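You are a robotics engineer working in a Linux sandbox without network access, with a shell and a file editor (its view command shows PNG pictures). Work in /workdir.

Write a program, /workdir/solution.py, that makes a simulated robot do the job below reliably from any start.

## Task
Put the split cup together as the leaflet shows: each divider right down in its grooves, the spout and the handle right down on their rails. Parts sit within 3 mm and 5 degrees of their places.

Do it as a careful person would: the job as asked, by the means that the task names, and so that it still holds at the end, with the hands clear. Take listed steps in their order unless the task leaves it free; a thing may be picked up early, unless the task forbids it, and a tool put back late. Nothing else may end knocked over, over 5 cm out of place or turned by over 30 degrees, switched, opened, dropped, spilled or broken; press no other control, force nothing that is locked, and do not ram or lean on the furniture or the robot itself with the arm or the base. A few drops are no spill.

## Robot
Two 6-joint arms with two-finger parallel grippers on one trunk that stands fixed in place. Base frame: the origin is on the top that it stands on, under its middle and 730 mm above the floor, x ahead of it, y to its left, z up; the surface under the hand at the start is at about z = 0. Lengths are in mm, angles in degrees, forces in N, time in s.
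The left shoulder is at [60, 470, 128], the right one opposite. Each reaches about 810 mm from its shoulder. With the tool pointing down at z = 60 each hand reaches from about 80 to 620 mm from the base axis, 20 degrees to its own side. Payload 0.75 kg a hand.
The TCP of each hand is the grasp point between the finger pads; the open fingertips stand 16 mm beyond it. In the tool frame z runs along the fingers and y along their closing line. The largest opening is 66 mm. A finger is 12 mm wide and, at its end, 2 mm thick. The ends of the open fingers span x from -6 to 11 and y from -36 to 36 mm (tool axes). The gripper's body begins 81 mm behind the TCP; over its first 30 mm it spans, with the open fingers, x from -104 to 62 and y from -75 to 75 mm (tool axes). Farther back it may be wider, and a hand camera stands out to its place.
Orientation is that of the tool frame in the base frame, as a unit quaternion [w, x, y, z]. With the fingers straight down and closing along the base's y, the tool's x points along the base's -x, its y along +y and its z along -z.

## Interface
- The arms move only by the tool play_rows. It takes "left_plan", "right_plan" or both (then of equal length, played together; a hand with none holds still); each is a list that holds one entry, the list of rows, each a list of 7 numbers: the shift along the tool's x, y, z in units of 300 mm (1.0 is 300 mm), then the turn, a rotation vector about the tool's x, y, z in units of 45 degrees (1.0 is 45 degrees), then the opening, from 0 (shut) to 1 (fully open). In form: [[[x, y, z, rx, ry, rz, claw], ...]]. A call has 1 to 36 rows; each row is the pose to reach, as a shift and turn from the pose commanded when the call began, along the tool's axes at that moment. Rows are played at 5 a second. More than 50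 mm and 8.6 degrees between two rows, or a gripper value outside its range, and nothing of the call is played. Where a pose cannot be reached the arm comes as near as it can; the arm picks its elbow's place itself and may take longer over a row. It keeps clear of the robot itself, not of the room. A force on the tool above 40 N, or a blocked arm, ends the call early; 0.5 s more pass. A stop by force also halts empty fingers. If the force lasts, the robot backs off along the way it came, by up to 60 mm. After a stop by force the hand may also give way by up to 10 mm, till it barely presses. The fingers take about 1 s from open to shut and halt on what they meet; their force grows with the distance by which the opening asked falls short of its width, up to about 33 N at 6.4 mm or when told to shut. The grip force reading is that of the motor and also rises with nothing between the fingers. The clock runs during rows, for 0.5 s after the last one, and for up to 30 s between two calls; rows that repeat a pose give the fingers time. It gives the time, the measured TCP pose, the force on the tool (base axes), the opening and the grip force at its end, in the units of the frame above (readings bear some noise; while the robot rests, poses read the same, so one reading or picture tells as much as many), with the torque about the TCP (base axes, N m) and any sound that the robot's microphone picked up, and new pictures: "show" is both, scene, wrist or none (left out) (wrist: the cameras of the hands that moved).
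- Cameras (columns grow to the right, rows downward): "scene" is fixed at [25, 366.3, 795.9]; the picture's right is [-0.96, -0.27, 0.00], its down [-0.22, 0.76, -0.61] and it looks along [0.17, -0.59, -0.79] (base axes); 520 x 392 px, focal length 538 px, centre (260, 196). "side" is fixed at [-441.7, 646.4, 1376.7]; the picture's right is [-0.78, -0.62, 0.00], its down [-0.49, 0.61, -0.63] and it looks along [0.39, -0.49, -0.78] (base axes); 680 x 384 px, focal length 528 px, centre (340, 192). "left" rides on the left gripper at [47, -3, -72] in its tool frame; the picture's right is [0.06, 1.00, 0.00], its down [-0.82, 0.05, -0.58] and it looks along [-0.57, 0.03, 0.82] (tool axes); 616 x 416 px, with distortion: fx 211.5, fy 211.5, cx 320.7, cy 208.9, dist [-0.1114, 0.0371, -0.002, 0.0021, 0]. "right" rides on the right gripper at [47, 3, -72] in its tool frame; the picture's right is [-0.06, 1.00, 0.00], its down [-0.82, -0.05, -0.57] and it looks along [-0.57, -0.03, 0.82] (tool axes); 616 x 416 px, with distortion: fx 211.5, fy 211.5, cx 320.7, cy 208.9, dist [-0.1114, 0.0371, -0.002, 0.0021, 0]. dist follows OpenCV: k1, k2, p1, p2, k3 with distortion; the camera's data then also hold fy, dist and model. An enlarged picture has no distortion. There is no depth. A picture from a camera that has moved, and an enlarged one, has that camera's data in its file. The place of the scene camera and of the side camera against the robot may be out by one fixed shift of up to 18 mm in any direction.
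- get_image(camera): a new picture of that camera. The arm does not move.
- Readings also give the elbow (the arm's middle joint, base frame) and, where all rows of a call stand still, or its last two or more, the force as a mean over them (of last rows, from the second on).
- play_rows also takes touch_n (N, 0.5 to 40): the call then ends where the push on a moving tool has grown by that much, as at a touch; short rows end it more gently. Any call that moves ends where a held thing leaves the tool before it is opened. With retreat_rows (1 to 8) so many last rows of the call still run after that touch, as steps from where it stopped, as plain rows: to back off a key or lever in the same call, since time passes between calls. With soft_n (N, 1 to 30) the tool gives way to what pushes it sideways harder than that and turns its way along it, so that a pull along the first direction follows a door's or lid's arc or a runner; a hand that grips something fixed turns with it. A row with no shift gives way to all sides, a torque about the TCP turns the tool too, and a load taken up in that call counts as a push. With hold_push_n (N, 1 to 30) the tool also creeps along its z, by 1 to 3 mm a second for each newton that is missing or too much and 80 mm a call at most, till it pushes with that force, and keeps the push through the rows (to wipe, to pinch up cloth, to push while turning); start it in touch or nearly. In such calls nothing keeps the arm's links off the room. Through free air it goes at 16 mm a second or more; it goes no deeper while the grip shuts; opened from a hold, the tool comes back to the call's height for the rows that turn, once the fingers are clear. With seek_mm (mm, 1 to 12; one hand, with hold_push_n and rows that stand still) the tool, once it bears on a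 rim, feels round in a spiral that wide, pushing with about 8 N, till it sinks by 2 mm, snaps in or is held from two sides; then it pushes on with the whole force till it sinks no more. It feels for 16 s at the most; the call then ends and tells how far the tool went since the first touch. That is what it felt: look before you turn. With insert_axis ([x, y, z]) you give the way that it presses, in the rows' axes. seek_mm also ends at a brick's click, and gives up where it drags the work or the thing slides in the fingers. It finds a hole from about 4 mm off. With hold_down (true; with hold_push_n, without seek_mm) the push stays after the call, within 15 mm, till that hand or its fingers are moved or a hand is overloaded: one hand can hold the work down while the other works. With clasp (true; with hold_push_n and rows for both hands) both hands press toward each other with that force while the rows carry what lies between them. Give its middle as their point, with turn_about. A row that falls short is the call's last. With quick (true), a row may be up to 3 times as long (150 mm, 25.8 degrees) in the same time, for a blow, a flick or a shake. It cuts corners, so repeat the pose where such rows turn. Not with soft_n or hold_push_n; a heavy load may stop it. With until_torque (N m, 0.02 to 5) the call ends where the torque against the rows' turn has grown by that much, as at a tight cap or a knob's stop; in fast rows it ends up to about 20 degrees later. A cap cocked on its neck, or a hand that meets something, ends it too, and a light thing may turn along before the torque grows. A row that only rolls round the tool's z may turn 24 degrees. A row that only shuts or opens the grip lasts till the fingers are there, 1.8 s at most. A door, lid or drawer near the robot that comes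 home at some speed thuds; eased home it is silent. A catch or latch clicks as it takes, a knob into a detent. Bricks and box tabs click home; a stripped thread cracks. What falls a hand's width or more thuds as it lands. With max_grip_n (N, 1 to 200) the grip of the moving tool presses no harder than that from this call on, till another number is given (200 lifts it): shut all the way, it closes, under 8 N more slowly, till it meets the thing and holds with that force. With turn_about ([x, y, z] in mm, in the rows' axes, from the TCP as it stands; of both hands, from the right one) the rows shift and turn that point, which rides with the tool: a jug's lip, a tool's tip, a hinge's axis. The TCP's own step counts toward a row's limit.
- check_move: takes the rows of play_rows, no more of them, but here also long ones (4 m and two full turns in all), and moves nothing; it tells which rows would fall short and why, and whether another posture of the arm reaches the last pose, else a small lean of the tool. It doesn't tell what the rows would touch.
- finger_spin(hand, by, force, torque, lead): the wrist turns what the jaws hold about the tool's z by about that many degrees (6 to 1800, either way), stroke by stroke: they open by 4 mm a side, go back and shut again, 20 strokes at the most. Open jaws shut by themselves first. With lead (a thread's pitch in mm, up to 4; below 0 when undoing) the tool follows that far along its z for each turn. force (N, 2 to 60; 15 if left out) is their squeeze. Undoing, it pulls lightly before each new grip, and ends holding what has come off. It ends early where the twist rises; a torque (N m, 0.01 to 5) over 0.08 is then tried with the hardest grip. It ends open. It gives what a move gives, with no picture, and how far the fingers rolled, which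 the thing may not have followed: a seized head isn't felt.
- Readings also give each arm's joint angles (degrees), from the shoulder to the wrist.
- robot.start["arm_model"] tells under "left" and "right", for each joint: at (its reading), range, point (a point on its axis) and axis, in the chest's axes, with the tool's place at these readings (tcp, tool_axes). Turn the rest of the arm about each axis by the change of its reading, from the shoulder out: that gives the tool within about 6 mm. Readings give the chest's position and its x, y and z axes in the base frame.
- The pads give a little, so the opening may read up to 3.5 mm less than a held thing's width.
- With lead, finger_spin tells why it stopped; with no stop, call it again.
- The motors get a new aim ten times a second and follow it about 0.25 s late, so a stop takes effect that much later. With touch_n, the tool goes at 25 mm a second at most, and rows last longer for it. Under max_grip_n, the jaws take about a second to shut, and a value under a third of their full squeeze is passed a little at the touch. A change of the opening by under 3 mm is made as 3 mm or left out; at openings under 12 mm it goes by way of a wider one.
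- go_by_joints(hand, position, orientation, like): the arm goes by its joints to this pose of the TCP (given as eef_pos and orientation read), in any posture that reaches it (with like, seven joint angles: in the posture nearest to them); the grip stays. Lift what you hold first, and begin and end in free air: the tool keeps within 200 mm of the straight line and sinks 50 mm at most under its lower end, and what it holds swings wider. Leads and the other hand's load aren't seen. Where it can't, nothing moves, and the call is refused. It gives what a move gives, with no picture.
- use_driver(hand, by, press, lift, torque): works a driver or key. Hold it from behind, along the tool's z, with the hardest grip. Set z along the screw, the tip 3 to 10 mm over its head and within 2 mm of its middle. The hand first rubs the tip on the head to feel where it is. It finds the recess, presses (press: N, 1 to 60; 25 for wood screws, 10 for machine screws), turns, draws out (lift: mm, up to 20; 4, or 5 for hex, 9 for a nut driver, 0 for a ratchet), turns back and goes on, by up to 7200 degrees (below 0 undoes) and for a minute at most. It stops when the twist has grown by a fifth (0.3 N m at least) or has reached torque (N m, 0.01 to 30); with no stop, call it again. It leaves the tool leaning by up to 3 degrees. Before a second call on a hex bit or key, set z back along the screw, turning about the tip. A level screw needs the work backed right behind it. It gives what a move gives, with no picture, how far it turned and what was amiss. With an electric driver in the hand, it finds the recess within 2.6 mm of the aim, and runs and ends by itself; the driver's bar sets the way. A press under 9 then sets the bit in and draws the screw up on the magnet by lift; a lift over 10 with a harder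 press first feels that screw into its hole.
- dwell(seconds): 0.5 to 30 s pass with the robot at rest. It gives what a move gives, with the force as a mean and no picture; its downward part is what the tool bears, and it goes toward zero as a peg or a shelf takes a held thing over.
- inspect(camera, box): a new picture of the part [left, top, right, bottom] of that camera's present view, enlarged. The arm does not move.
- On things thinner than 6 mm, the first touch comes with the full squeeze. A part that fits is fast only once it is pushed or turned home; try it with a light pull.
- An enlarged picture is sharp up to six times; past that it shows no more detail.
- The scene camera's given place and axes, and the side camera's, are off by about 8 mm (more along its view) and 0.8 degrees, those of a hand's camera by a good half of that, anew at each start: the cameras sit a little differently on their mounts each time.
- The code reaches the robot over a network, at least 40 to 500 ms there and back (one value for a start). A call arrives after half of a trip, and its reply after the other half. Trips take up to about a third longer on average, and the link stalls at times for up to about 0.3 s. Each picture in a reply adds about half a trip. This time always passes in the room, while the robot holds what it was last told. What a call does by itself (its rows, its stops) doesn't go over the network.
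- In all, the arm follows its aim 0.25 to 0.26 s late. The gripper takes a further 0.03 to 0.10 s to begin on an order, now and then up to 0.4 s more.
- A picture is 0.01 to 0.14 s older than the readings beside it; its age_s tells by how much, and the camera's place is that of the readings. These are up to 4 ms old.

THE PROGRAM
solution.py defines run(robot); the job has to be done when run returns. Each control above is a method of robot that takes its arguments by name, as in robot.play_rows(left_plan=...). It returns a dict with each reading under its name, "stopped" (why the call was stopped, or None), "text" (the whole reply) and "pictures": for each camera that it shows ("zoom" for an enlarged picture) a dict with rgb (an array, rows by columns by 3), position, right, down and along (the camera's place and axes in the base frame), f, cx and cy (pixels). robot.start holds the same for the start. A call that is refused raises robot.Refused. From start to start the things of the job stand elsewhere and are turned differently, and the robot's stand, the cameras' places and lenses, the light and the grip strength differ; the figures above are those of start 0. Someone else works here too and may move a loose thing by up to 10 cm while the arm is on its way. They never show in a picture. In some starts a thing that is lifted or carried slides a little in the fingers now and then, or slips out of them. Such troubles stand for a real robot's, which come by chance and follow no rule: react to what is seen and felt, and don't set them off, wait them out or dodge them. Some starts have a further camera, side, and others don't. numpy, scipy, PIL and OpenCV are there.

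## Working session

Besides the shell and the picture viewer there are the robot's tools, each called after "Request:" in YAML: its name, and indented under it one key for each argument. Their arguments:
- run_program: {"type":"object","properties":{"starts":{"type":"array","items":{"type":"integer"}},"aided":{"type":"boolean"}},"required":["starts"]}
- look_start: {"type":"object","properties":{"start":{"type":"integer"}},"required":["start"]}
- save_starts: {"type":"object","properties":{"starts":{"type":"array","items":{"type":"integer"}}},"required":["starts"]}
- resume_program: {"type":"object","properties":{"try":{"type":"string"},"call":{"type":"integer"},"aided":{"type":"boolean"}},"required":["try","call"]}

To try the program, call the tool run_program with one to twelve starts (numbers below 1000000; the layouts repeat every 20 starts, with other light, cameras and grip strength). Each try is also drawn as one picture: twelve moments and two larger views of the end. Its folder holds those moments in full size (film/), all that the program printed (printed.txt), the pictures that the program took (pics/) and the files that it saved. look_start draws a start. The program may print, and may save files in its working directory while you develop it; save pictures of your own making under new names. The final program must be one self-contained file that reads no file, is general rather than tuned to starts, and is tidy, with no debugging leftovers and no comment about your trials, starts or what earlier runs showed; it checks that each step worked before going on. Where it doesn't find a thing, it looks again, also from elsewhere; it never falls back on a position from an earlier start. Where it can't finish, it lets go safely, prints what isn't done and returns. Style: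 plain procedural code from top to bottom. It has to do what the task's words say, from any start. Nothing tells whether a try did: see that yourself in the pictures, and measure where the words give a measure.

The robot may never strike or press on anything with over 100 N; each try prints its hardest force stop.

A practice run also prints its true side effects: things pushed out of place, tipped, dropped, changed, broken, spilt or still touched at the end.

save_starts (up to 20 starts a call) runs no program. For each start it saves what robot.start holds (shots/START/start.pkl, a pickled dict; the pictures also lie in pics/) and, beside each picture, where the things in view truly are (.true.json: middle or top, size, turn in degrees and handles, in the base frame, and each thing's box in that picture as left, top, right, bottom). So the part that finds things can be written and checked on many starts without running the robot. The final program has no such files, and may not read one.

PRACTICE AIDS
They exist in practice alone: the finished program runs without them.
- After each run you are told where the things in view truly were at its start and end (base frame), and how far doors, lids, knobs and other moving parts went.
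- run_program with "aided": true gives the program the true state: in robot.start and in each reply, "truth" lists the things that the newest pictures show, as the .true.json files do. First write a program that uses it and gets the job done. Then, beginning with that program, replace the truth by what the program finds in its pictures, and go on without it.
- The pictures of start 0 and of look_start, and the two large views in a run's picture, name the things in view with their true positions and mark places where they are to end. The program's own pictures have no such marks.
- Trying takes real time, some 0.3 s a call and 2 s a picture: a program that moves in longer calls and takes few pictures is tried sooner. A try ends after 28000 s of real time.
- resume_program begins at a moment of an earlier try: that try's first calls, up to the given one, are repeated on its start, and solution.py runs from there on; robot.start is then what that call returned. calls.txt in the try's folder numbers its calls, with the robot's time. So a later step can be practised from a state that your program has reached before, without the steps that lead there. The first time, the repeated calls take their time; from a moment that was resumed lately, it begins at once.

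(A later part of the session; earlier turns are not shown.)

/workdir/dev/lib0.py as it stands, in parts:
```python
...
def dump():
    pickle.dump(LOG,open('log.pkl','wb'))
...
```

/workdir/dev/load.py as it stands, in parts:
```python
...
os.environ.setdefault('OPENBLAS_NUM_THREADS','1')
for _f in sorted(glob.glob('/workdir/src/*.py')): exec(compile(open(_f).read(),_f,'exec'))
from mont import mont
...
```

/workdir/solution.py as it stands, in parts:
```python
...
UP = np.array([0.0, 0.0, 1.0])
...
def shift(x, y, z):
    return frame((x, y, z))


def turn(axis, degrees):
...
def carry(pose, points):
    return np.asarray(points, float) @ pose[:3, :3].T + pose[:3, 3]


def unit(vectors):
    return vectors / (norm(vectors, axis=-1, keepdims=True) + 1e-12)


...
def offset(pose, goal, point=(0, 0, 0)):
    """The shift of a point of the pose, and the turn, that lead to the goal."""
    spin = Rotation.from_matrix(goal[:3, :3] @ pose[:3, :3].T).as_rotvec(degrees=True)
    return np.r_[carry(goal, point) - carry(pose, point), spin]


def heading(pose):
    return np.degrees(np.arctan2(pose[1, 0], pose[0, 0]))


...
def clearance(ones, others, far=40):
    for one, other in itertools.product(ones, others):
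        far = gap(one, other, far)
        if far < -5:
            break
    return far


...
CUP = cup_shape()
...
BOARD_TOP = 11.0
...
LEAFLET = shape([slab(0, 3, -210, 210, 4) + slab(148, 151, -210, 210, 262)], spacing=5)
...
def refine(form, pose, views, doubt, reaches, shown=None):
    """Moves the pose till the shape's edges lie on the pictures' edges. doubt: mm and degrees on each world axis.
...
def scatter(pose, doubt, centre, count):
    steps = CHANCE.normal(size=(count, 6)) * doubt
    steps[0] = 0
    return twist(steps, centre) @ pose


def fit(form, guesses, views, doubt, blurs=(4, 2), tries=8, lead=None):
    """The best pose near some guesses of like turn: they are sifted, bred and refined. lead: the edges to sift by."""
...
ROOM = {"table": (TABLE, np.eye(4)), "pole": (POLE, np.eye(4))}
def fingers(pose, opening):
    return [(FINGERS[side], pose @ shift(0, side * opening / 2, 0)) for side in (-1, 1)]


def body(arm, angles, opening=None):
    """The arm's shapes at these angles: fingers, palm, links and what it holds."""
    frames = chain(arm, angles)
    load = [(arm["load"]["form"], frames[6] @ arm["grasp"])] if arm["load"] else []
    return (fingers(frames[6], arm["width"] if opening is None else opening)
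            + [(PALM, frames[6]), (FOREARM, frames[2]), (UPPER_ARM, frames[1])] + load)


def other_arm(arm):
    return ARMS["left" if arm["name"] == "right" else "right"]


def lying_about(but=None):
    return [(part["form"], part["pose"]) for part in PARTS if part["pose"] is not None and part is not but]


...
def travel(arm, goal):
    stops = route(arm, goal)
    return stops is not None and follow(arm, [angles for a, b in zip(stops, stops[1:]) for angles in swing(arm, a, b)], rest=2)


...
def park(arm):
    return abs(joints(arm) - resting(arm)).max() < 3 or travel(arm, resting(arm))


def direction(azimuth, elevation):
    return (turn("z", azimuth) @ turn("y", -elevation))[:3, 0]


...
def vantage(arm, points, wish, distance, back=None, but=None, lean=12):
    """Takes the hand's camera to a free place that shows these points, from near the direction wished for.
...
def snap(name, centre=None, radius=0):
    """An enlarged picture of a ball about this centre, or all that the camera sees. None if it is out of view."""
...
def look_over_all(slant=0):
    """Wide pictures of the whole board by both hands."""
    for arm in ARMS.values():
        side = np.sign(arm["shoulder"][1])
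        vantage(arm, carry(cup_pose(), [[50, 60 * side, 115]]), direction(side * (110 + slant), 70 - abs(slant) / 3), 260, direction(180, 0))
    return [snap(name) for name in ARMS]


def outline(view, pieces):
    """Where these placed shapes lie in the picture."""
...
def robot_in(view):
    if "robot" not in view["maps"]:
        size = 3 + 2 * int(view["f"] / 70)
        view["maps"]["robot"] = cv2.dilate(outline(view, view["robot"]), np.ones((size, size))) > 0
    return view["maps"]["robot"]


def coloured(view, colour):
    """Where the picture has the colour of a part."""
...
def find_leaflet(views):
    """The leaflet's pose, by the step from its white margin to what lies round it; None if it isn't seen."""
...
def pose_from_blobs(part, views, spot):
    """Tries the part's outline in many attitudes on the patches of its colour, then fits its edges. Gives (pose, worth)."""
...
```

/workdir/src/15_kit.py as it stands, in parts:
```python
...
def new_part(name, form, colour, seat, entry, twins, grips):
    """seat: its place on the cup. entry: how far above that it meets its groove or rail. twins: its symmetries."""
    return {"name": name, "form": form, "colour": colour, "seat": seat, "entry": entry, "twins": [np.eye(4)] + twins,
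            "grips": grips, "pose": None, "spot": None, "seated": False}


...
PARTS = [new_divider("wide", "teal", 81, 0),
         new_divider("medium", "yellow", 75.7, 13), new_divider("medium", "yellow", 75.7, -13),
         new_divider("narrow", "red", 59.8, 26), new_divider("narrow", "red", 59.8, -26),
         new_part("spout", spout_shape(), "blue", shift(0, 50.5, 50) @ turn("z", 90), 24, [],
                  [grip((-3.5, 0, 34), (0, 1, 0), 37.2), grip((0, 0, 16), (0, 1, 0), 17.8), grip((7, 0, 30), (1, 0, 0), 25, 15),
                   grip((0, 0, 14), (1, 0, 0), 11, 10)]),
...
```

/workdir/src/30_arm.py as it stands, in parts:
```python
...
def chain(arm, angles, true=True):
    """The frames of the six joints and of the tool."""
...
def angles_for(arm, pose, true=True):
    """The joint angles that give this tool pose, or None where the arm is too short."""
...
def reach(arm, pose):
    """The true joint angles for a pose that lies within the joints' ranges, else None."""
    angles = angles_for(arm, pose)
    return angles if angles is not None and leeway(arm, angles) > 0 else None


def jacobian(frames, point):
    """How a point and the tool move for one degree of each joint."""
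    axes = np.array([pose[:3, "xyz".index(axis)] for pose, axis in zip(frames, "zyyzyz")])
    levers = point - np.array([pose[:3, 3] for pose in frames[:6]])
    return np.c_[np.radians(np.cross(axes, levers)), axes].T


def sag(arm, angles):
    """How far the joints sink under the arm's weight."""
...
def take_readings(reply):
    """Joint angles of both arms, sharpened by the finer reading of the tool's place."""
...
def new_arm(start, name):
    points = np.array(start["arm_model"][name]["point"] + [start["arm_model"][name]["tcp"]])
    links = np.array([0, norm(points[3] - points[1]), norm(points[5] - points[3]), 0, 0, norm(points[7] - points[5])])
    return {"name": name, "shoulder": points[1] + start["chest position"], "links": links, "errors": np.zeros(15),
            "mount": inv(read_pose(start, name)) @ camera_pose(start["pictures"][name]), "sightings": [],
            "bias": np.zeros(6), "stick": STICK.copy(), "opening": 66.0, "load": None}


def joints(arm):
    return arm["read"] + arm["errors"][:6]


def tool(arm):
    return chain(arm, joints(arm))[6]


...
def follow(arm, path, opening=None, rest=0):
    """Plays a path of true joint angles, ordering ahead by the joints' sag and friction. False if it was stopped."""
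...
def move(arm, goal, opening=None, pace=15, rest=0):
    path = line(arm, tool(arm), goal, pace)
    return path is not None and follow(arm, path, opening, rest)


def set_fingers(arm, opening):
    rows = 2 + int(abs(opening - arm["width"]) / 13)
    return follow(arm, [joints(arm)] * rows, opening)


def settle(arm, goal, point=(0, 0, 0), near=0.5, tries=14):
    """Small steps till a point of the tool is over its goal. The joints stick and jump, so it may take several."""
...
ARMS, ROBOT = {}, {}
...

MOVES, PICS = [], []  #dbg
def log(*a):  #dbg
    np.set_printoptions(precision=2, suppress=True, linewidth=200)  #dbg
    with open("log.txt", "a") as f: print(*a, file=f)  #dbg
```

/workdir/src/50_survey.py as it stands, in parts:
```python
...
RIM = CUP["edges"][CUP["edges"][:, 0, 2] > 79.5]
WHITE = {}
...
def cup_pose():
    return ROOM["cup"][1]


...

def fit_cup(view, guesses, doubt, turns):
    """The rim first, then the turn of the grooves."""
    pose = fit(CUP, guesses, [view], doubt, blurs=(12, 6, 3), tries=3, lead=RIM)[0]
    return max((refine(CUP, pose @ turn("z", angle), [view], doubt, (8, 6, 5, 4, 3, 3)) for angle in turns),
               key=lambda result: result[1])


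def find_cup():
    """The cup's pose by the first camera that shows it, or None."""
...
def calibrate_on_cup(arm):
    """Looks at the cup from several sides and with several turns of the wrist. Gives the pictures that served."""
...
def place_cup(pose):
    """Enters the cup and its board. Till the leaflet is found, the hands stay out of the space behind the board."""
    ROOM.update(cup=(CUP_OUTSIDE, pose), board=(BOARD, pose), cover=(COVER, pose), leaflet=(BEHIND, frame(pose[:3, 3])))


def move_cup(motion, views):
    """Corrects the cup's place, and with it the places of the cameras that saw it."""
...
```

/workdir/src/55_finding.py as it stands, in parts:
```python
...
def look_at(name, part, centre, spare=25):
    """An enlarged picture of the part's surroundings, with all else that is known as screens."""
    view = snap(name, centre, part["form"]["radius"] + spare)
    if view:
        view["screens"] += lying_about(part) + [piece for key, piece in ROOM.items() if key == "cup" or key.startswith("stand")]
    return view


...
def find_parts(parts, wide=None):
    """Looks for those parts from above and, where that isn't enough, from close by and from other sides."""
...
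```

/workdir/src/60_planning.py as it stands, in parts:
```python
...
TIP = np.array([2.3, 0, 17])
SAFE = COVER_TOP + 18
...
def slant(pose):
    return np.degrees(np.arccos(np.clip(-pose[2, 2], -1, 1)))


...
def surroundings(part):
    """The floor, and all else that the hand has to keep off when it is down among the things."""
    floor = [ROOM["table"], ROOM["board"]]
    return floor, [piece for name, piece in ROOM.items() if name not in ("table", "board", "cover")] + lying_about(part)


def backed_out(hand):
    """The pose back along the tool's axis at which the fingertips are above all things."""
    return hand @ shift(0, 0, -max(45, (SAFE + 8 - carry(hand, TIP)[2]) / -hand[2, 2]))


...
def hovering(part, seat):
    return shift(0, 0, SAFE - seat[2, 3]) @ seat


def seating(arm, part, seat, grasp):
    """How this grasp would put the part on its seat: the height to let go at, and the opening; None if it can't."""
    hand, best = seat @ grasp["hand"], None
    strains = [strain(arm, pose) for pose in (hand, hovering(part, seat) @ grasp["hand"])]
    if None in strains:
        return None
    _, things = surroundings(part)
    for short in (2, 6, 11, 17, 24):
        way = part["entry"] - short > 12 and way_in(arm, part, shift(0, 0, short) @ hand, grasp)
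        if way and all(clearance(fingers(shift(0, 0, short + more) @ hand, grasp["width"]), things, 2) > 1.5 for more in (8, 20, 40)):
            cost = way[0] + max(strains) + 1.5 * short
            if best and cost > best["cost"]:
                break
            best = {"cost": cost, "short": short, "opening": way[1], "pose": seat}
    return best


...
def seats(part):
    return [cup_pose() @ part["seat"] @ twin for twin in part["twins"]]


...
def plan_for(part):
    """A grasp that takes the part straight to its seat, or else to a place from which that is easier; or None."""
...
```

```bash
cd /workdir
cat > src/70_handling.py <<'E'


# ---------------------------------------------------------------- taking a part and putting it in

def fit_near(part, pose, views, spread, doubt=(6, 6, 6, 6, 6, 6)):
    """The part's pose near an expected one, and the share of its edges found; 0 if its colour isn't there."""
    form = part["form"]
    pose, share = fit(form, scatter(pose, spread, carry(pose, form["middle"]), 1500), views, doubt, blurs=(8, 4, 2), tries=5)
    filled = []
    for view in views:
        mask = cv2.erode(outline(view, [(form, pose)]), np.ones((3, 3))) * (1 - outline(view, view["screens"])) * ~robot_in(view)
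        filled += [coloured(view, part["colour"])[mask > 0]]
    filled = np.concatenate(filled)
    log("    fit", part["name"], [v["n"] for v in views], round(share, 2), "filled", len(filled), round(filled.mean(), 2) if len(filled) else 0)  #dbg
    FITS.append((part["name"], [v["n"] for v in views], [inv(v["pose"]) @ pose for v in views], share))  #dbg
    return pose, share * (len(filled) < 300 or filled.mean() > 0.3)


def cup_view(arm, part, centre, radius):
    """A picture of the part and the cup; the camera's place in it is corrected by the cup. None if that fails."""
    cup = cup_pose()
    view = snap(arm["name"], centre, radius)
    if view is None:
        return None
    others = lying_about(part)
    itself = [(part["form"], tool(holder) @ holder["grasp"]) for holder in ARMS.values() if holder["load"]] or [(part["form"], seats(part)[0])]
    view["screens"] = view["robot"] + others + itself
    guesses = scatter(cup, [1.5, 1.5, 1, 0.3, 0.3, 0.1], carry(cup, 80 * UP), 500)
    pose, share = fit_cup(view, guesses, [3, 3, 2, 0.5, 0.5, 2], (-2, -1, 0, 1, 2), blurs=(6, 3))
    log("    cup", arm["name"], view["n"], round(share, 2), offset(cup, pose, 80 * UP))  #dbg
    FITS.append(("cup", [view["n"]], [inv(view["pose"]) @ pose], share))  #dbg
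    if share < 0.55 or norm(offset(cup, pose, 80 * UP)[:3]) > 8:
        return None
    view = moved(view, cup @ inv(pose))
    view["screens"] = view["robot"] + others + [(CUP, cup)]
    return view


def moved(view, motion):
    return dict(view, pose=motion @ view["pose"], **{key: [(form, motion @ pose) for form, pose in view[key]] for key in ("robot", "screens")})


def withdraw(arm):
    """Straight back along the tool's axis, to above all things."""
    goal = backed_out(tool(arm))
    for _ in range(3):
        if carry(tool(arm), TIP)[2] > SAFE - 8 or move(arm, goal, pace=9):
            return
        goal = shift(0, 0, 25) @ tool(arm)


def take(part, plan):
    """Looks again from just over the part, takes it and lifts it. False if it is no longer there, or was missed."""
    arm, grasp, form = plan["arm"], plan["grasp"], part["form"]
    park(other_arm(arm))
    hand = part["pose"] @ grasp["hand"]
    set_fingers(arm, 66)
    if not travel(arm, reach(arm, backed_out(hand))):
        return False
    floor, things = surroundings(part)
    for back in (45, 60, 80, 110):
        over = hand @ shift(0, 0, -back)
        if carry(over, TIP)[2] < SAFE and clearance(fingers(over, 66), floor + things + [(form, part["pose"])]) > 8:
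            move(arm, over, rest=2)
            break
    view = look_at(arm["name"], part, carry(part["pose"], form["middle"]), 10)
    pose, share = fit_near(part, part["pose"], [view], [2, 2, 1, 0.5, 0.5, 1.5], [4, 4, 1, 0.5, 0.5, 3]) if view else (None, 0)
    if share < 0.55:
        log("  not where it was", share)  #dbg
        withdraw(arm)
        return False
    log("  before grasp", offset(part["pose"], pose, form["middle"]))  #dbg
    hand = pose @ grasp["hand"]
    set_fingers(arm, plan["take"]["opening"])
    start = min(24, norm(tool(arm)[:3, 3] - hand[:3, 3]))
    going = move(arm, hand @ shift(0, 0, -start), pace=9)
    settle(arm, hand @ shift(0, 0, -start), TIP, 1.0, 5)
    going = going and move(arm, hand @ shift(0, 0, -6), pace=5, rest=1)
    settle(arm, hand @ shift(0, 0, -6), TIP, 0.8, 4)
    going = going and move(arm, hand, pace=3, rest=1)
    settle(arm, hand, TIP, 0.7, 4)
    miss = offset(tool(arm), hand, TIP)
    if going and norm(miss[:3]) < 5:
        set_fingers(arm, 0)
        follow(arm, [joints(arm)] * 2)
    log("  grasp miss", miss, "width", arm["width"], "of", grasp["width"], arm["force"])  #dbg
    if not -6 < arm["width"] - grasp["width"] < 3:
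        set_fingers(arm, plan["take"]["opening"])
        withdraw(arm)
        return False
    held = inv(grasp["hand"])
    slip = carry(inv(tool(arm)), carry(hand, TIP)) - TIP
    arm["load"], arm["grasp"], part["pose"] = part, shift(slip[0], 0, slip[2]) @ held, None
    first, last = plan["take"]["lift"]
    correction = shift(*tool(arm)[:2, 3] - (plan["take"]["pose"] @ grasp["hand"])[:2, 3], 0)
    return move(arm, correction @ first, pace=5) and move(arm, last, pace=12)


def let_go(arm, opening):
    set_fingers(arm, opening)
    follow(arm, [joints(arm)])
    arm["load"] = None
    withdraw(arm)


def watch_points(part, pose):
    return np.r_[carry(pose, part["form"]["cloud"][::len(part["form"]["cloud"]) // 30]), carry(cup_pose(), RIM[::24, 0] + UP)]


def watch(arm, part, pose, turn_by, avoid=()):
    """A picture of the part at this pose, with the cup's rim, by this arm from a side of its choice."""
    points = watch_points(part, pose)
    centre = (points.min(0) + points.max(0)) / 2
    azimuth = np.sign(arm["shoulder"][1]) * (90 + turn_by)
    if not vantage(arm, points, direction(azimuth, 38), 205, but=part, avoid=avoid):
        return None
    return cup_view(arm, part, centre, norm(points - centre, axis=1).max() + 6)


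def measure_in_hand(arm, part, sights, spread):
    """Updates where the part sits in the fingers. sights: pictures, each with the tool's pose at its time."""
    views = [moved(view, tool(arm) @ inv(then)) for view, then in sights if view]
    if not views:
        return False
    expected = tool(arm) @ arm["grasp"]
    pose, share = fit_near(part, expected, views, spread)
    if share < 0.6:
        pose, share = pose_from_blobs(part, views, carry(expected, part["form"]["middle"]))
        if share < 0.66:
            return False
        pose = min((pose @ twin for twin in part["twins"]), key=lambda option: norm(offset(expected, option)[3:]))
    log("  in hand", round(share, 2), offset(expected, pose))  #dbg
    arm["grasp"] = inv(tool(arm)) @ pose
    return True


def lower(arm, part, seat, short):
    """Leads the part into its groove or onto its rail, and down. Gives how far above its seat it stays."""
    lead = carry(arm["grasp"], part["lead"])

    def height():
        return (carry(tool(arm), lead) - carry(seat, part["lead"]))[2]

    frames = chain(arm, joints(arm))
    drop = jacobian(frames, carry(frames[6], lead))[2, 1]
    follow(arm, [joints(arm) + np.eye(6)[1] * (part["entry"] - 8 - height()) / drop * share for share in (0.25, 0.5, 0.75, 1, 1)])
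    log("    entered", round(height(), 1), offset(tool(arm) @ arm["grasp"], seat, part["lead"]), arm["force"])  #dbg
    stalls = 0
    while height() > short + 1.5 and stalls < 2 and not arm["stopped"]:
        before = height()
        step = min(6 if before > part["entry"] - 12 else 12, before - short)
        move(arm, shift(0, 0, before - step - 3 * stalls) @ seat @ inv(arm["grasp"]), pace=4, rest=1)
        stalls = stalls + 1 if before - height() < 0.3 * step else 0
        log("    down", round(height(), 1), offset(tool(arm) @ arm["grasp"], seat, part["lead"]), arm["force"], arm["width"])  #dbg
    return height()


def put_in(part, plan):
    """Takes the held part over its seat, measures it in the fingers and lowers it. True once it is let go there."""
    arm, seat = plan["arm"], plan["leave"]["pose"]
    eye = other_arm(arm)
    if not travel(arm, reach(arm, hovering(part, seat) @ plan["grasp"]["hand"])):
        return False
    reserved = [piece for height in (0, 30, 60) for piece in body(arm, angles_for(arm, shift(0, 0, height) @ seat @ plan["grasp"]["hand"]), 50)]
    outward = unit(part["seat"][:3, 3] * [0, 1, 0]) @ cup_pose()[:3, :3].T
    for _ in range(3):
        held = tool(arm) @ arm["grasp"]
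        sights = [(watch(eye, part, held, turn_by, reserved), tool(arm)) for turn_by in (60, 0)]
        if not measure_in_hand(arm, part, sights, [2, 2, 2, 3, 3, 3]):
            return False
        lead, hand = carry(arm["grasp"], part["lead"]), seat @ inv(arm["grasp"])
        way = seating(arm, part, seat, dict(plan["grasp"], hand=inv(arm["grasp"])))
        if way is None:
            log("  can't seat with this grasp")  #dbg
            return False
        clear_of_rim = max(part["entry"] + 4, 86 - part["seat"][2, 3])
        move(arm, shift(*2.5 * outward) @ hovering(part, hand @ arm["grasp"]) @ inv(arm["grasp"]))
        for height, away, near in ((clear_of_rim + 3, 2.5, 1.0), (part["entry"] + 3.5, 0.4, 0.5)):
            goal = shift(*height * UP + away * outward) @ hand
            if not move(arm, shift(*(2.5 - away) * outward * (part["entry"] + 10 < clear_of_rim)) @ goal, pace=7, rest=1):
                return False
            settle(arm, goal, lead, near, 14 if near < 1 else 4)
        points = watch_points(part, tool(arm) @ arm["grasp"])
        last = cup_view(eye, part, (points.min(0) + points.max(0)) / 2, norm(np.ptp(points, axis=0)) / 2)
        before = arm["grasp"]
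        if last and measure_in_hand(arm, part, [(last, tool(arm))], [1, 1, 1, 1, 1, 1]):
            slid = offset(tool(arm) @ before, tool(arm) @ arm["grasp"], part["lead"])
            if norm(slid[:3]) > 2 or norm(slid[3:]) > 2:
                move(arm, shift(0, 0, SAFE - carry(tool(arm), lead)[2]) @ tool(arm), pace=7, rest=2)
                continue
            arm["grasp"] = before
            measure_in_hand(arm, part, sights[:1] + [(last, tool(arm))], [0.3] * 6)
        settle(arm, shift(*(part["entry"] + 3.5) * UP + 0.4 * outward) @ seat @ inv(arm["grasp"]), carry(arm["grasp"], part["lead"]))
        left = lower(arm, part, seat, way["short"])
        if left < max(way["short"] + 4, part["entry"] - 20):
            let_go(arm, way["opening"])
            return True
        move(arm, shift(0, 0, SAFE - carry(tool(arm), lead)[2]) @ tool(arm), pace=7, rest=2)
    return False


def set_down(part, plan):
    """Sets the held part on the board, lets go, and draws back."""
    arm, pose = plan["arm"], plan["leave"]["pose"]
    first, last = plan["leave"]["lift"]
    hand = pose @ inv(arm["grasp"])
    if travel(arm, reach(arm, last)) and move(arm, first, pace=12) and move(arm, shift(0, 0, 4) @ hand, pace=5):
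        settle(arm, shift(0, 0, 4) @ hand, TIP, 1.5, 4)
        move(arm, shift(0, 0, -1) @ hand, pace=2, rest=1)
        let_go(arm, plan["leave"]["opening"])


def how_it_sits(part, eye):
    """The part's pose at or over its seat, or None if it isn't there."""
    seat = seats(part)[0]
    views = list(filter(None, (watch(eye, part, shift(0, 0, 12) @ seat, turn_by) for turn_by in (0, 60))))
    if not views:
        return None
    pose, share = max((fit_near(part, shift(0, 0, height) @ seat, views, [0.5, 0.5, 4, 0.5, 0.5, 0.5]) for height in (0, 10, 22)),
                      key=lambda result: result[1])
    log("  sits", part["name"], round(share, 2), offset(seat, pose, part["form"]["middle"]))  #dbg
    return pose if share > 0.55 else None


def at_seat(part, pose):
    error = offset(seats(part)[0], pose, part["form"]["middle"])
    return norm(error[:3]) < 2 and norm(error[3:]) < 3.5


def fit_part(part):
    """One step of the leaflet, tried till it holds. True if the part sits in its place."""
    for attempt in range(7):
        if part["pose"] is None and not find_parts([part]):
            return False
        plan = plan_for(part)
        if plan is None:
            return False
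        arm = plan["arm"]
        log("PLAN", part["name"], arm["name"], round(plan["cost"]), "w", plan["grasp"]["width"], "slant", round(slant(part["pose"] @ plan["grasp"]["hand"])), round(slant(plan["leave"]["pose"] @ plan["grasp"]["hand"])), "short", plan["leave"].get("short"), "open", plan["take"]["opening"], plan["leave"]["opening"], "t", MOVES[-1][1], "cpu", round(time.process_time()))  #dbg
        taken = take(part, plan)
        part["pose"] = None
        if taken and "short" not in plan["leave"]:
            set_down(part, plan)
        elif taken and put_in(part, plan):
            park(arm)
            pose = how_it_sits(part, other_arm(arm))
            if pose is not None and at_seat(part, pose):
                part["pose"], part["seated"] = seats(part)[0], True
                return True
            return False
        if arm["load"]:
            return False
    return False
E
cat > src/90_run.py <<'E'


# ---------------------------------------------------------------- the job

def get_bearings():
    """Finds the cup, calibrates the arms, and finds the leaflet and the parts. Gives what went wrong, or None."""
    for arm in ARMS.values():
        park(arm)
    cup, views = find_cup(), []
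    if cup is None:
        return "the cup wasn't found"
    place_cup(cup)
    for arm in ARMS.values():
        views += calibrate_on_cup(arm)
        if len(arm["sightings"]) < 4:
            return "the %s arm couldn't be calibrated" % arm["name"]
        move_cup(shift(*-np.mean([one["errors"][6:8] for one in ARMS.values() if one["sightings"]], axis=0), 0), views)
        park(arm)
    place_cup(max((cup_pose() @ turn("z", angle) for angle in (0, 180)),
                  key=lambda pose: sum(refine(CUP, pose, [view], [1, 1, 1, 0.3, 0.3, 0.3], (3, 3))[1] for view in views)))
    log("cup at", cup_pose()[:3, 3], heading(cup_pose()))  #dbg
    wide = look_over_all()
    leaflet = find_leaflet(wide)
    if leaflet is None:
        wide = wide + look_over_all(35)
        leaflet = find_leaflet(wide)
    if leaflet is not None:
        ROOM["leaflet"] = LEAFLET, leaflet
    find_parts(PARTS, wide)
    return None


def run(robot):
    try:  #dbg
        run_job(robot)  #dbg
    except Exception:  #dbg
        log(traceback.format_exc())  #dbg
    for part in PARTS: part.pop("grasps", None)  #dbg
    pickle.dump((MOVES, PICS, ARMS, ROOM, PARTS, FITS, WHITE), open("log.pkl", "wb"))  #dbg
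def run_job(robot):  #dbg
    ROBOT["is"] = robot
    for name in ("left", "right"):
        ARMS[name] = new_arm(robot.start, name)
    take_readings(robot.start)
    for arm in ARMS.values():
        arm["order"] = arm["read"] - sag(arm, arm["read"])
    trouble = get_bearings()
    for part in PARTS if trouble is None else ():
        if not fit_part(part):
            trouble = "the %s couldn't be fitted" % part["name"]
            break
    for arm in ARMS.values():
        park(arm)
    missing = [part["name"] for part in PARTS if not part["seated"]]
    print("Not done, as %s. Still out: %s." % (trouble, ", ".join(missing)) if missing else "The cup is put together.")
    log("END", trouble, missing)  #dbg
E
python - <<'E'
s=open('src/50_survey.py').read()
s=s.replace('''def fit_cup(view, guesses, doubt, turns):''','''def fit_cup(view, guesses, doubt, turns, blurs=(12, 6, 3)):''').replace("blurs=(12, 6, 3), tries=3, lead=RIM)[0]\n    return max","blurs, tries=3, lead=RIM)[0]\n    return max")
open('src/50_survey.py','w').write(s)
s=open('src/15_kit.py').read()
s=s.replace('''"grips": grips, "pose": None, "spot": None, "seated": False}''','''"grips": grips, "pose": None, "seated": False}''')
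open('src/15_kit.py','w').write(s)
s=open('src/70_handling.py').read()
s=s.replace('''    lead = carry(arm["grasp"], part["lead"])

    def height():
        return (carry(tool(arm), lead) - carry(seat, part["lead"]))[2]
''','''    lead = carry(arm["grasp"], foot(part, seat))

    def height():
        return (carry(tool(arm), lead) - carry(seat, foot(part, seat)))[2]
''').replace('part["lead"]','foot(part, seat)')
s=s.replace('''def lower(arm''','''def foot(part, seat):
    """The point of the part that goes in first."""
    return carry(inv(seat), seats(part)[0][:3, 3])


def lower(arm''')
s=s.replace('''shift(*2.5 * outward) @ hovering(part, hand @ arm["grasp"]) @ inv(arm["grasp"])''','''shift(*2.5 * outward) @ hovering(part, seat) @ inv(arm["grasp"])''')
open('src/70_handling.py','w').write(s)
s=open('src/60_planning.py').read()
s=s.replace("return shift(0, 0, SAFE - seat[2, 3]) @ seat","return shift(0, 0, SAFE - BOARD_TOP - part[\"seat\"][2, 3]) @ seat")
s=s.replace("+ 1.5 * short","+ 3 * short")
open('src/60_planning.py','w').write(s)
s=open('src/30_arm.py').read()
s=s.replace("MOVES, PICS = [], []","MOVES, PICS, FITS = [], [], []").replace('"load": None}','"load": None, "stopped": None}')
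open('src/30_arm.py','w').write(s)
E
cat > build.py <<'E'
import glob,sys,re
s=''.join(open(f).read() for f in sorted(glob.glob('/workdir/src/*.py')))
if 'final' in sys.argv:
    s=''.join(l for l in s.splitlines(True) if not l.rstrip().endswith('#dbg'))
    s=re.sub(r'\n{4,}','\n\n\n',s).rstrip()+'\n'
open('/workdir/solution.py','w').write(s); compile(s,'s','exec'); print(len(s.splitlines()),'lines')
E
python build.py; python -m pyflakes solution.py 2>&1 | head
```

```text
1550 lines
python3.13: No module named pyflakes
```

Request:
run_program:
  starts: [14]
  aided: true

```text
start 14: the program ran to its end; ended at 239 s after 93 calls; force stops 0; side effects: none; picture: runs/010_start14/film.png
truly, at the start (base frame, mm): narrow divider middle [170.0, -185.0, 58.0], turned -90.0 degrees; medium divider middle [316.0, 160.0, 58.0], turned -90.0 degrees; wide divider middle [170.0, 85.0, 58.0], turned -90.0 degrees; medium divider middle [246.0, -260.0, 58.0], turned -90.0 degrees; narrow divider middle [245.0, 160.0, 58.0], turned -90.0 degrees; cup handle middle [351.0, -77.0, 37.0], turned -118.0 degrees; pouring spout middle [354.0, 25.0, 31.0], turned -15.0 degrees; split cup middle [220.0, -50.0, 51.0], turned -90.0 degrees; cup parts board middle [240.0, -50.0, 18.0], turned -90.0 degrees; split cup leaflet middle [518.0, -24.0, 133.0], turned -89.0 degrees
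truly, at the end (base frame, mm): narrow divider middle [170.0, -185.0, 58.0], turned -90.0 degrees; medium divider middle [316.0, 160.0, 58.0], turned -90.0 degrees; wide divider middle [170.0, 85.0, 58.0], turned -90.0 degrees; medium divider middle [246.0, -260.0, 58.0], turned -90.0 degrees; narrow divider middle [245.0, 160.0, 58.0], turned -90.0 degrees; cup handle middle [351.0, -77.0, 37.0], turned -118.0 degrees; pouring spout middle [354.0, 25.0, 31.0], turned -15.0 degrees; purple poured coaster middle [215.0, 495.0, 4.0], turned -86.0 degrees; yellow poured coaster middle [375.0, 485.0, 4.0], turned -97.0 degrees; orange poured coaster middle [225.0, -590.0, 4.0], turned -93.0 degrees; blue poured coaster middle [385.0, -600.0, 4.0], turned -84.0 degrees; green poured coaster middle [535.0, 500.0, 4.0], turned -88.0 degrees; split cup middle [220.0, -50.0, 51.0], turned -90.0 degrees
Not done, as the wide divider couldn't be fitted. Still out: wide divider, medium divider, medium divider, narrow divider, narrow divider, spout, handle.
```

```bash
cd /workdir; cat runs/010_start14/log.txt | cut -c1-170 | head -120
```

```text
cup scene [216.62 -56.22  10.99] -0.5833354141026146 0.9339019189765458
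sight left 3 0.94 [ -9.75 -12.    -4.66  -1.86  -2.79  -1.22]
sight left 4 0.92 [-0.75 -1.69  1.51  0.18 -0.91  0.55]
sight left 5 0.93 [-0.45 -0.1   0.08 -0.12 -0.2   0.08]
sight left 6 0.91 [-0.81  0.46 -1.37 -0.21 -0.08 -0.22]
sight left 7 0.93 [ 0.24  0.31 -0.36  0.08  0.08 -0.05]
sight left 8 0.91 [-0.52 -0.48  0.31  0.07 -0.19 -0.03]
errors [ -0.94   0.31  -0.04   0.88  -3.55   1.51 -10.83  -3.14   1.48   0.85  -1.26   4.99   0.63   0.33   0.26]
sight right 10 0.94 [ 6.79  6.33 -2.67  1.68 -1.83 -2.1 ]
sight right 11 0.93 [-6.17  3.66  1.83  0.59 -0.74 -0.55]
sight right 12 0.94 [-0.55 -0.74 -0.59  0.44  0.19  0.13]
sight right 13 0.93 [ 0.24 -0.98 -1.13  0.14  0.21  0.1 ]
sight right 14 0.95 [-0.16  0.24  0.38  0.02  0.14  0.03]
sight right 15 0.92 [ 0.11  0.53 -0.32  0.   -0.07 -0.04]
errors [-0.81  0.04 -0.12  0.88 -3.28 -0.56 -7.68 -1.78  0.63  1.58  0.05  8.74  0.04 -0.65 -0.52]
cup at [231.31 -52.18  11.  ] -0.5833354141026146
leaflet [435.74 -22.04   0.  ] [432.81 -22.51   0.  ] 0.6749666642061644 [6.3] 0.5882352941176471
spot wide divider [181.31  87.82  66.8 ] 0.75
  blobs 2 iou 0.81 worth 0.81 iou 0.85
found wide divider [18, 19] 0.81 [181.12  83.98  55.14] 89.5 [0.   0.01 1.  ] 8.5
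spot medium divider [336.31 172.82  35.  ] 0.06
  blobs 2 iou 0.65 worth 0.52 iou 0.63
  blobs 2 iou 0.54 worth 0.52 iou 0.63
spot medium divider [336.31 172.82  35.  ] 0.06
  blobs 2 iou 0.64 worth 0.58 iou 0.57
  blobs 2 iou 0.55 worth 0.58 iou 0.57
spot narrow divider [ 176.31 -187.18   66.8 ] 0.66
  blobs 2 iou 0.75 worth 0.78 iou 0.8
  blobs 2 iou 0.72 worth 0.78 iou 0.8
found narrow divider [24, 25] 0.78 [ 178.15 -188.57   57.43] 89.5 [-0.    0.01  1.  ] 10.8
spot narrow divider [256.31 157.82  66.8 ] 0.12
  blobs 2 iou 0.5 worth 0.64 iou 0.52
  blobs 2 iou 0.49 worth 0.64 iou 0.52
spot spout [361.31  22.82  35.  ] 0.81
  blobs 2 iou 0.89 worth 0.74 iou 0.85
  blobs 2 iou 0.83 worth 0.74 iou 0.85
found spout [28, 29] 0.74 [366.05  24.11  21.82] -15.3 [-0.    0.01  1.  ] 1.8
spot handle [ 151.31 -397.18   42.2 ] 1.0
spot medium divider [336.31 172.82  35.  ] 0.06
spot medium divider [ 246.31 -292.18    8.  ] 0.03
  blobs 2 iou 0.64 worth 0.75 iou 0.78
  blobs 2 iou 0.68 worth 0.75 iou 0.78
found medium divider [31, 32] 0.75 [328.67 157.28  59.42] 89.3 [-0.    0.03  1.  ] 12.7
spot medium divider [ 246.31 -292.18    8.  ] 0.03
  blobs 2 iou 0.64 worth 0.73 iou 0.66
  blobs 2 iou 0.66 worth 0.73 iou 0.69
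found medium divider [33, 34] 0.73 [ 255.75 -262.48   58.16] -91.4 [-0.01 -0.01  1.  ] 11.3
spot narrow divider [256.31 157.82  66.8 ] 0.12
spot narrow divider [256.31 212.82   8.  ] 0.05
  blobs 2 iou 0.71 worth 0.82 iou 0.79
found narrow divider [35, 36] 0.82 [258.3  157.7   59.82] 90.0 [-0.   -0.01  1.  ] 13.3
spot handle [ 151.31 -397.18   42.2 ] 1.0
spot handle [ 176.31 -342.18  105.  ] 0.9
spot handle [ 166.31 -452.18    8.  ] 0.73
STOPPED None ["right hand out of reach, approached as far as the arm can: row 15 (row 15: the arm would meet the robot's body; short by 3.0 mm and 2.0 degrees)"]
STOPPED None ["right hand out of reach, approached as far as the arm can: row 5 (row 5: the arm would meet the robot's body; short by 4.0 mm and 3.0 degrees)"]
STOPPED None ["right hand out of reach, approached as far as the arm can: row 5 (row 5: the arm would meet the robot's body; short by 4.0 mm and 3.0 degrees)"]
STOPPED None ["right hand out of reach, approached as far as the arm can: row 5 (row 5: the arm would meet the robot's body; short by 4.0 mm and 3.0 degrees)"]
  blobs 1 iou 0.64 worth 0.44 iou 0.57
  blobs 1 iou 0.63 worth 0.44 iou 0.57
STOPPED stopped in row 15 (right hand): the arm was blocked (upper arm on something outside); the commanded pose is now the measured one ['stopped in row 15 (right hand):
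STOPPED stopped in row 4 (right hand): the arm was blocked (upper arm on something outside); the commanded pose is now the measured one ['stopped in row 4 (right hand): t
STOPPED stopped in row 5 (right hand): the arm was blocked (upper arm on something outside); the commanded pose is now the measured one ['stopped in row 5 (right hand): t
STOPPED stopped in row 5 (right hand): the arm was blocked (upper arm on something outside); the commanded pose is now the measured one ['stopped in row 5 (right hand): t
STOPPED None ["right hand out of reach, approached as far as the arm can: row 10 (row 10: the arm would meet the robot's body; short by 5.0 mm and 2.0 degrees)"]
STOPPED None ["right hand out of reach, approached as far as the arm can: row 1 (row 1: the arm would meet the robot's body; short by 4.0 mm and 2.0 degrees)"]
STOPPED None ["right hand out of reach, approached as far as the arm can: row 2 (row 2: the arm would meet the robot's body; short by 6.0 mm and 3.0 degrees)"]
STOPPED None ["right hand out of reach, approached as far as the arm can: row 1 (row 1: the arm would meet the robot's body; short by 4.0 mm and 2.0 degrees)"]
  blobs 1 iou 0.51 worth 0.39 iou 0.39
  blobs 1 iou 0.61 worth 0.39 iou 0.39
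spot handle [361.31 -82.18  20.  ] 0.63
  blobs 2 iou 0.6 worth 0.74 iou 0.71
  blobs 2 iou 0.59 worth 0.75 iou 0.71
found handle [42, 43] 0.75 [363.67 -79.98  35.25] -119.3 [0. 0. 1.] 9.2
END the wide divider couldn't be fitted ['wide divider', 'medium divider', 'medium divider', 'narrow divider', 'narrow divider', 'spout', 'handle']
```

```bash
cd /workdir && wc -l src/*.py && cat build.py
```

```text
   20 src/00_head.py
  193 src/10_geometry.py
   30 src/15_kit.py
  135 src/20_vision.py
  203 src/30_arm.py
  128 src/40_paths.py
  121 src/50_survey.py
  233 src/55_finding.py
  173 src/60_planning.py
  258 src/70_handling.py
   56 src/90_run.py
 1550 total
import glob,sys,re
s=''.join(open(f).read() for f in sorted(glob.glob('/workdir/src/*.py')))
if 'final' in sys.argv:
    s=''.join(l for l in s.splitlines(True) if not l.rstrip().endswith('#dbg'))
    s=re.sub(r'\n{4,}','\n\n\n',s).rstrip()+'\n'
open('/workdir/solution.py','w').write(s); compile(s,'s','exec'); print(len(s.splitlines()),'lines')
```

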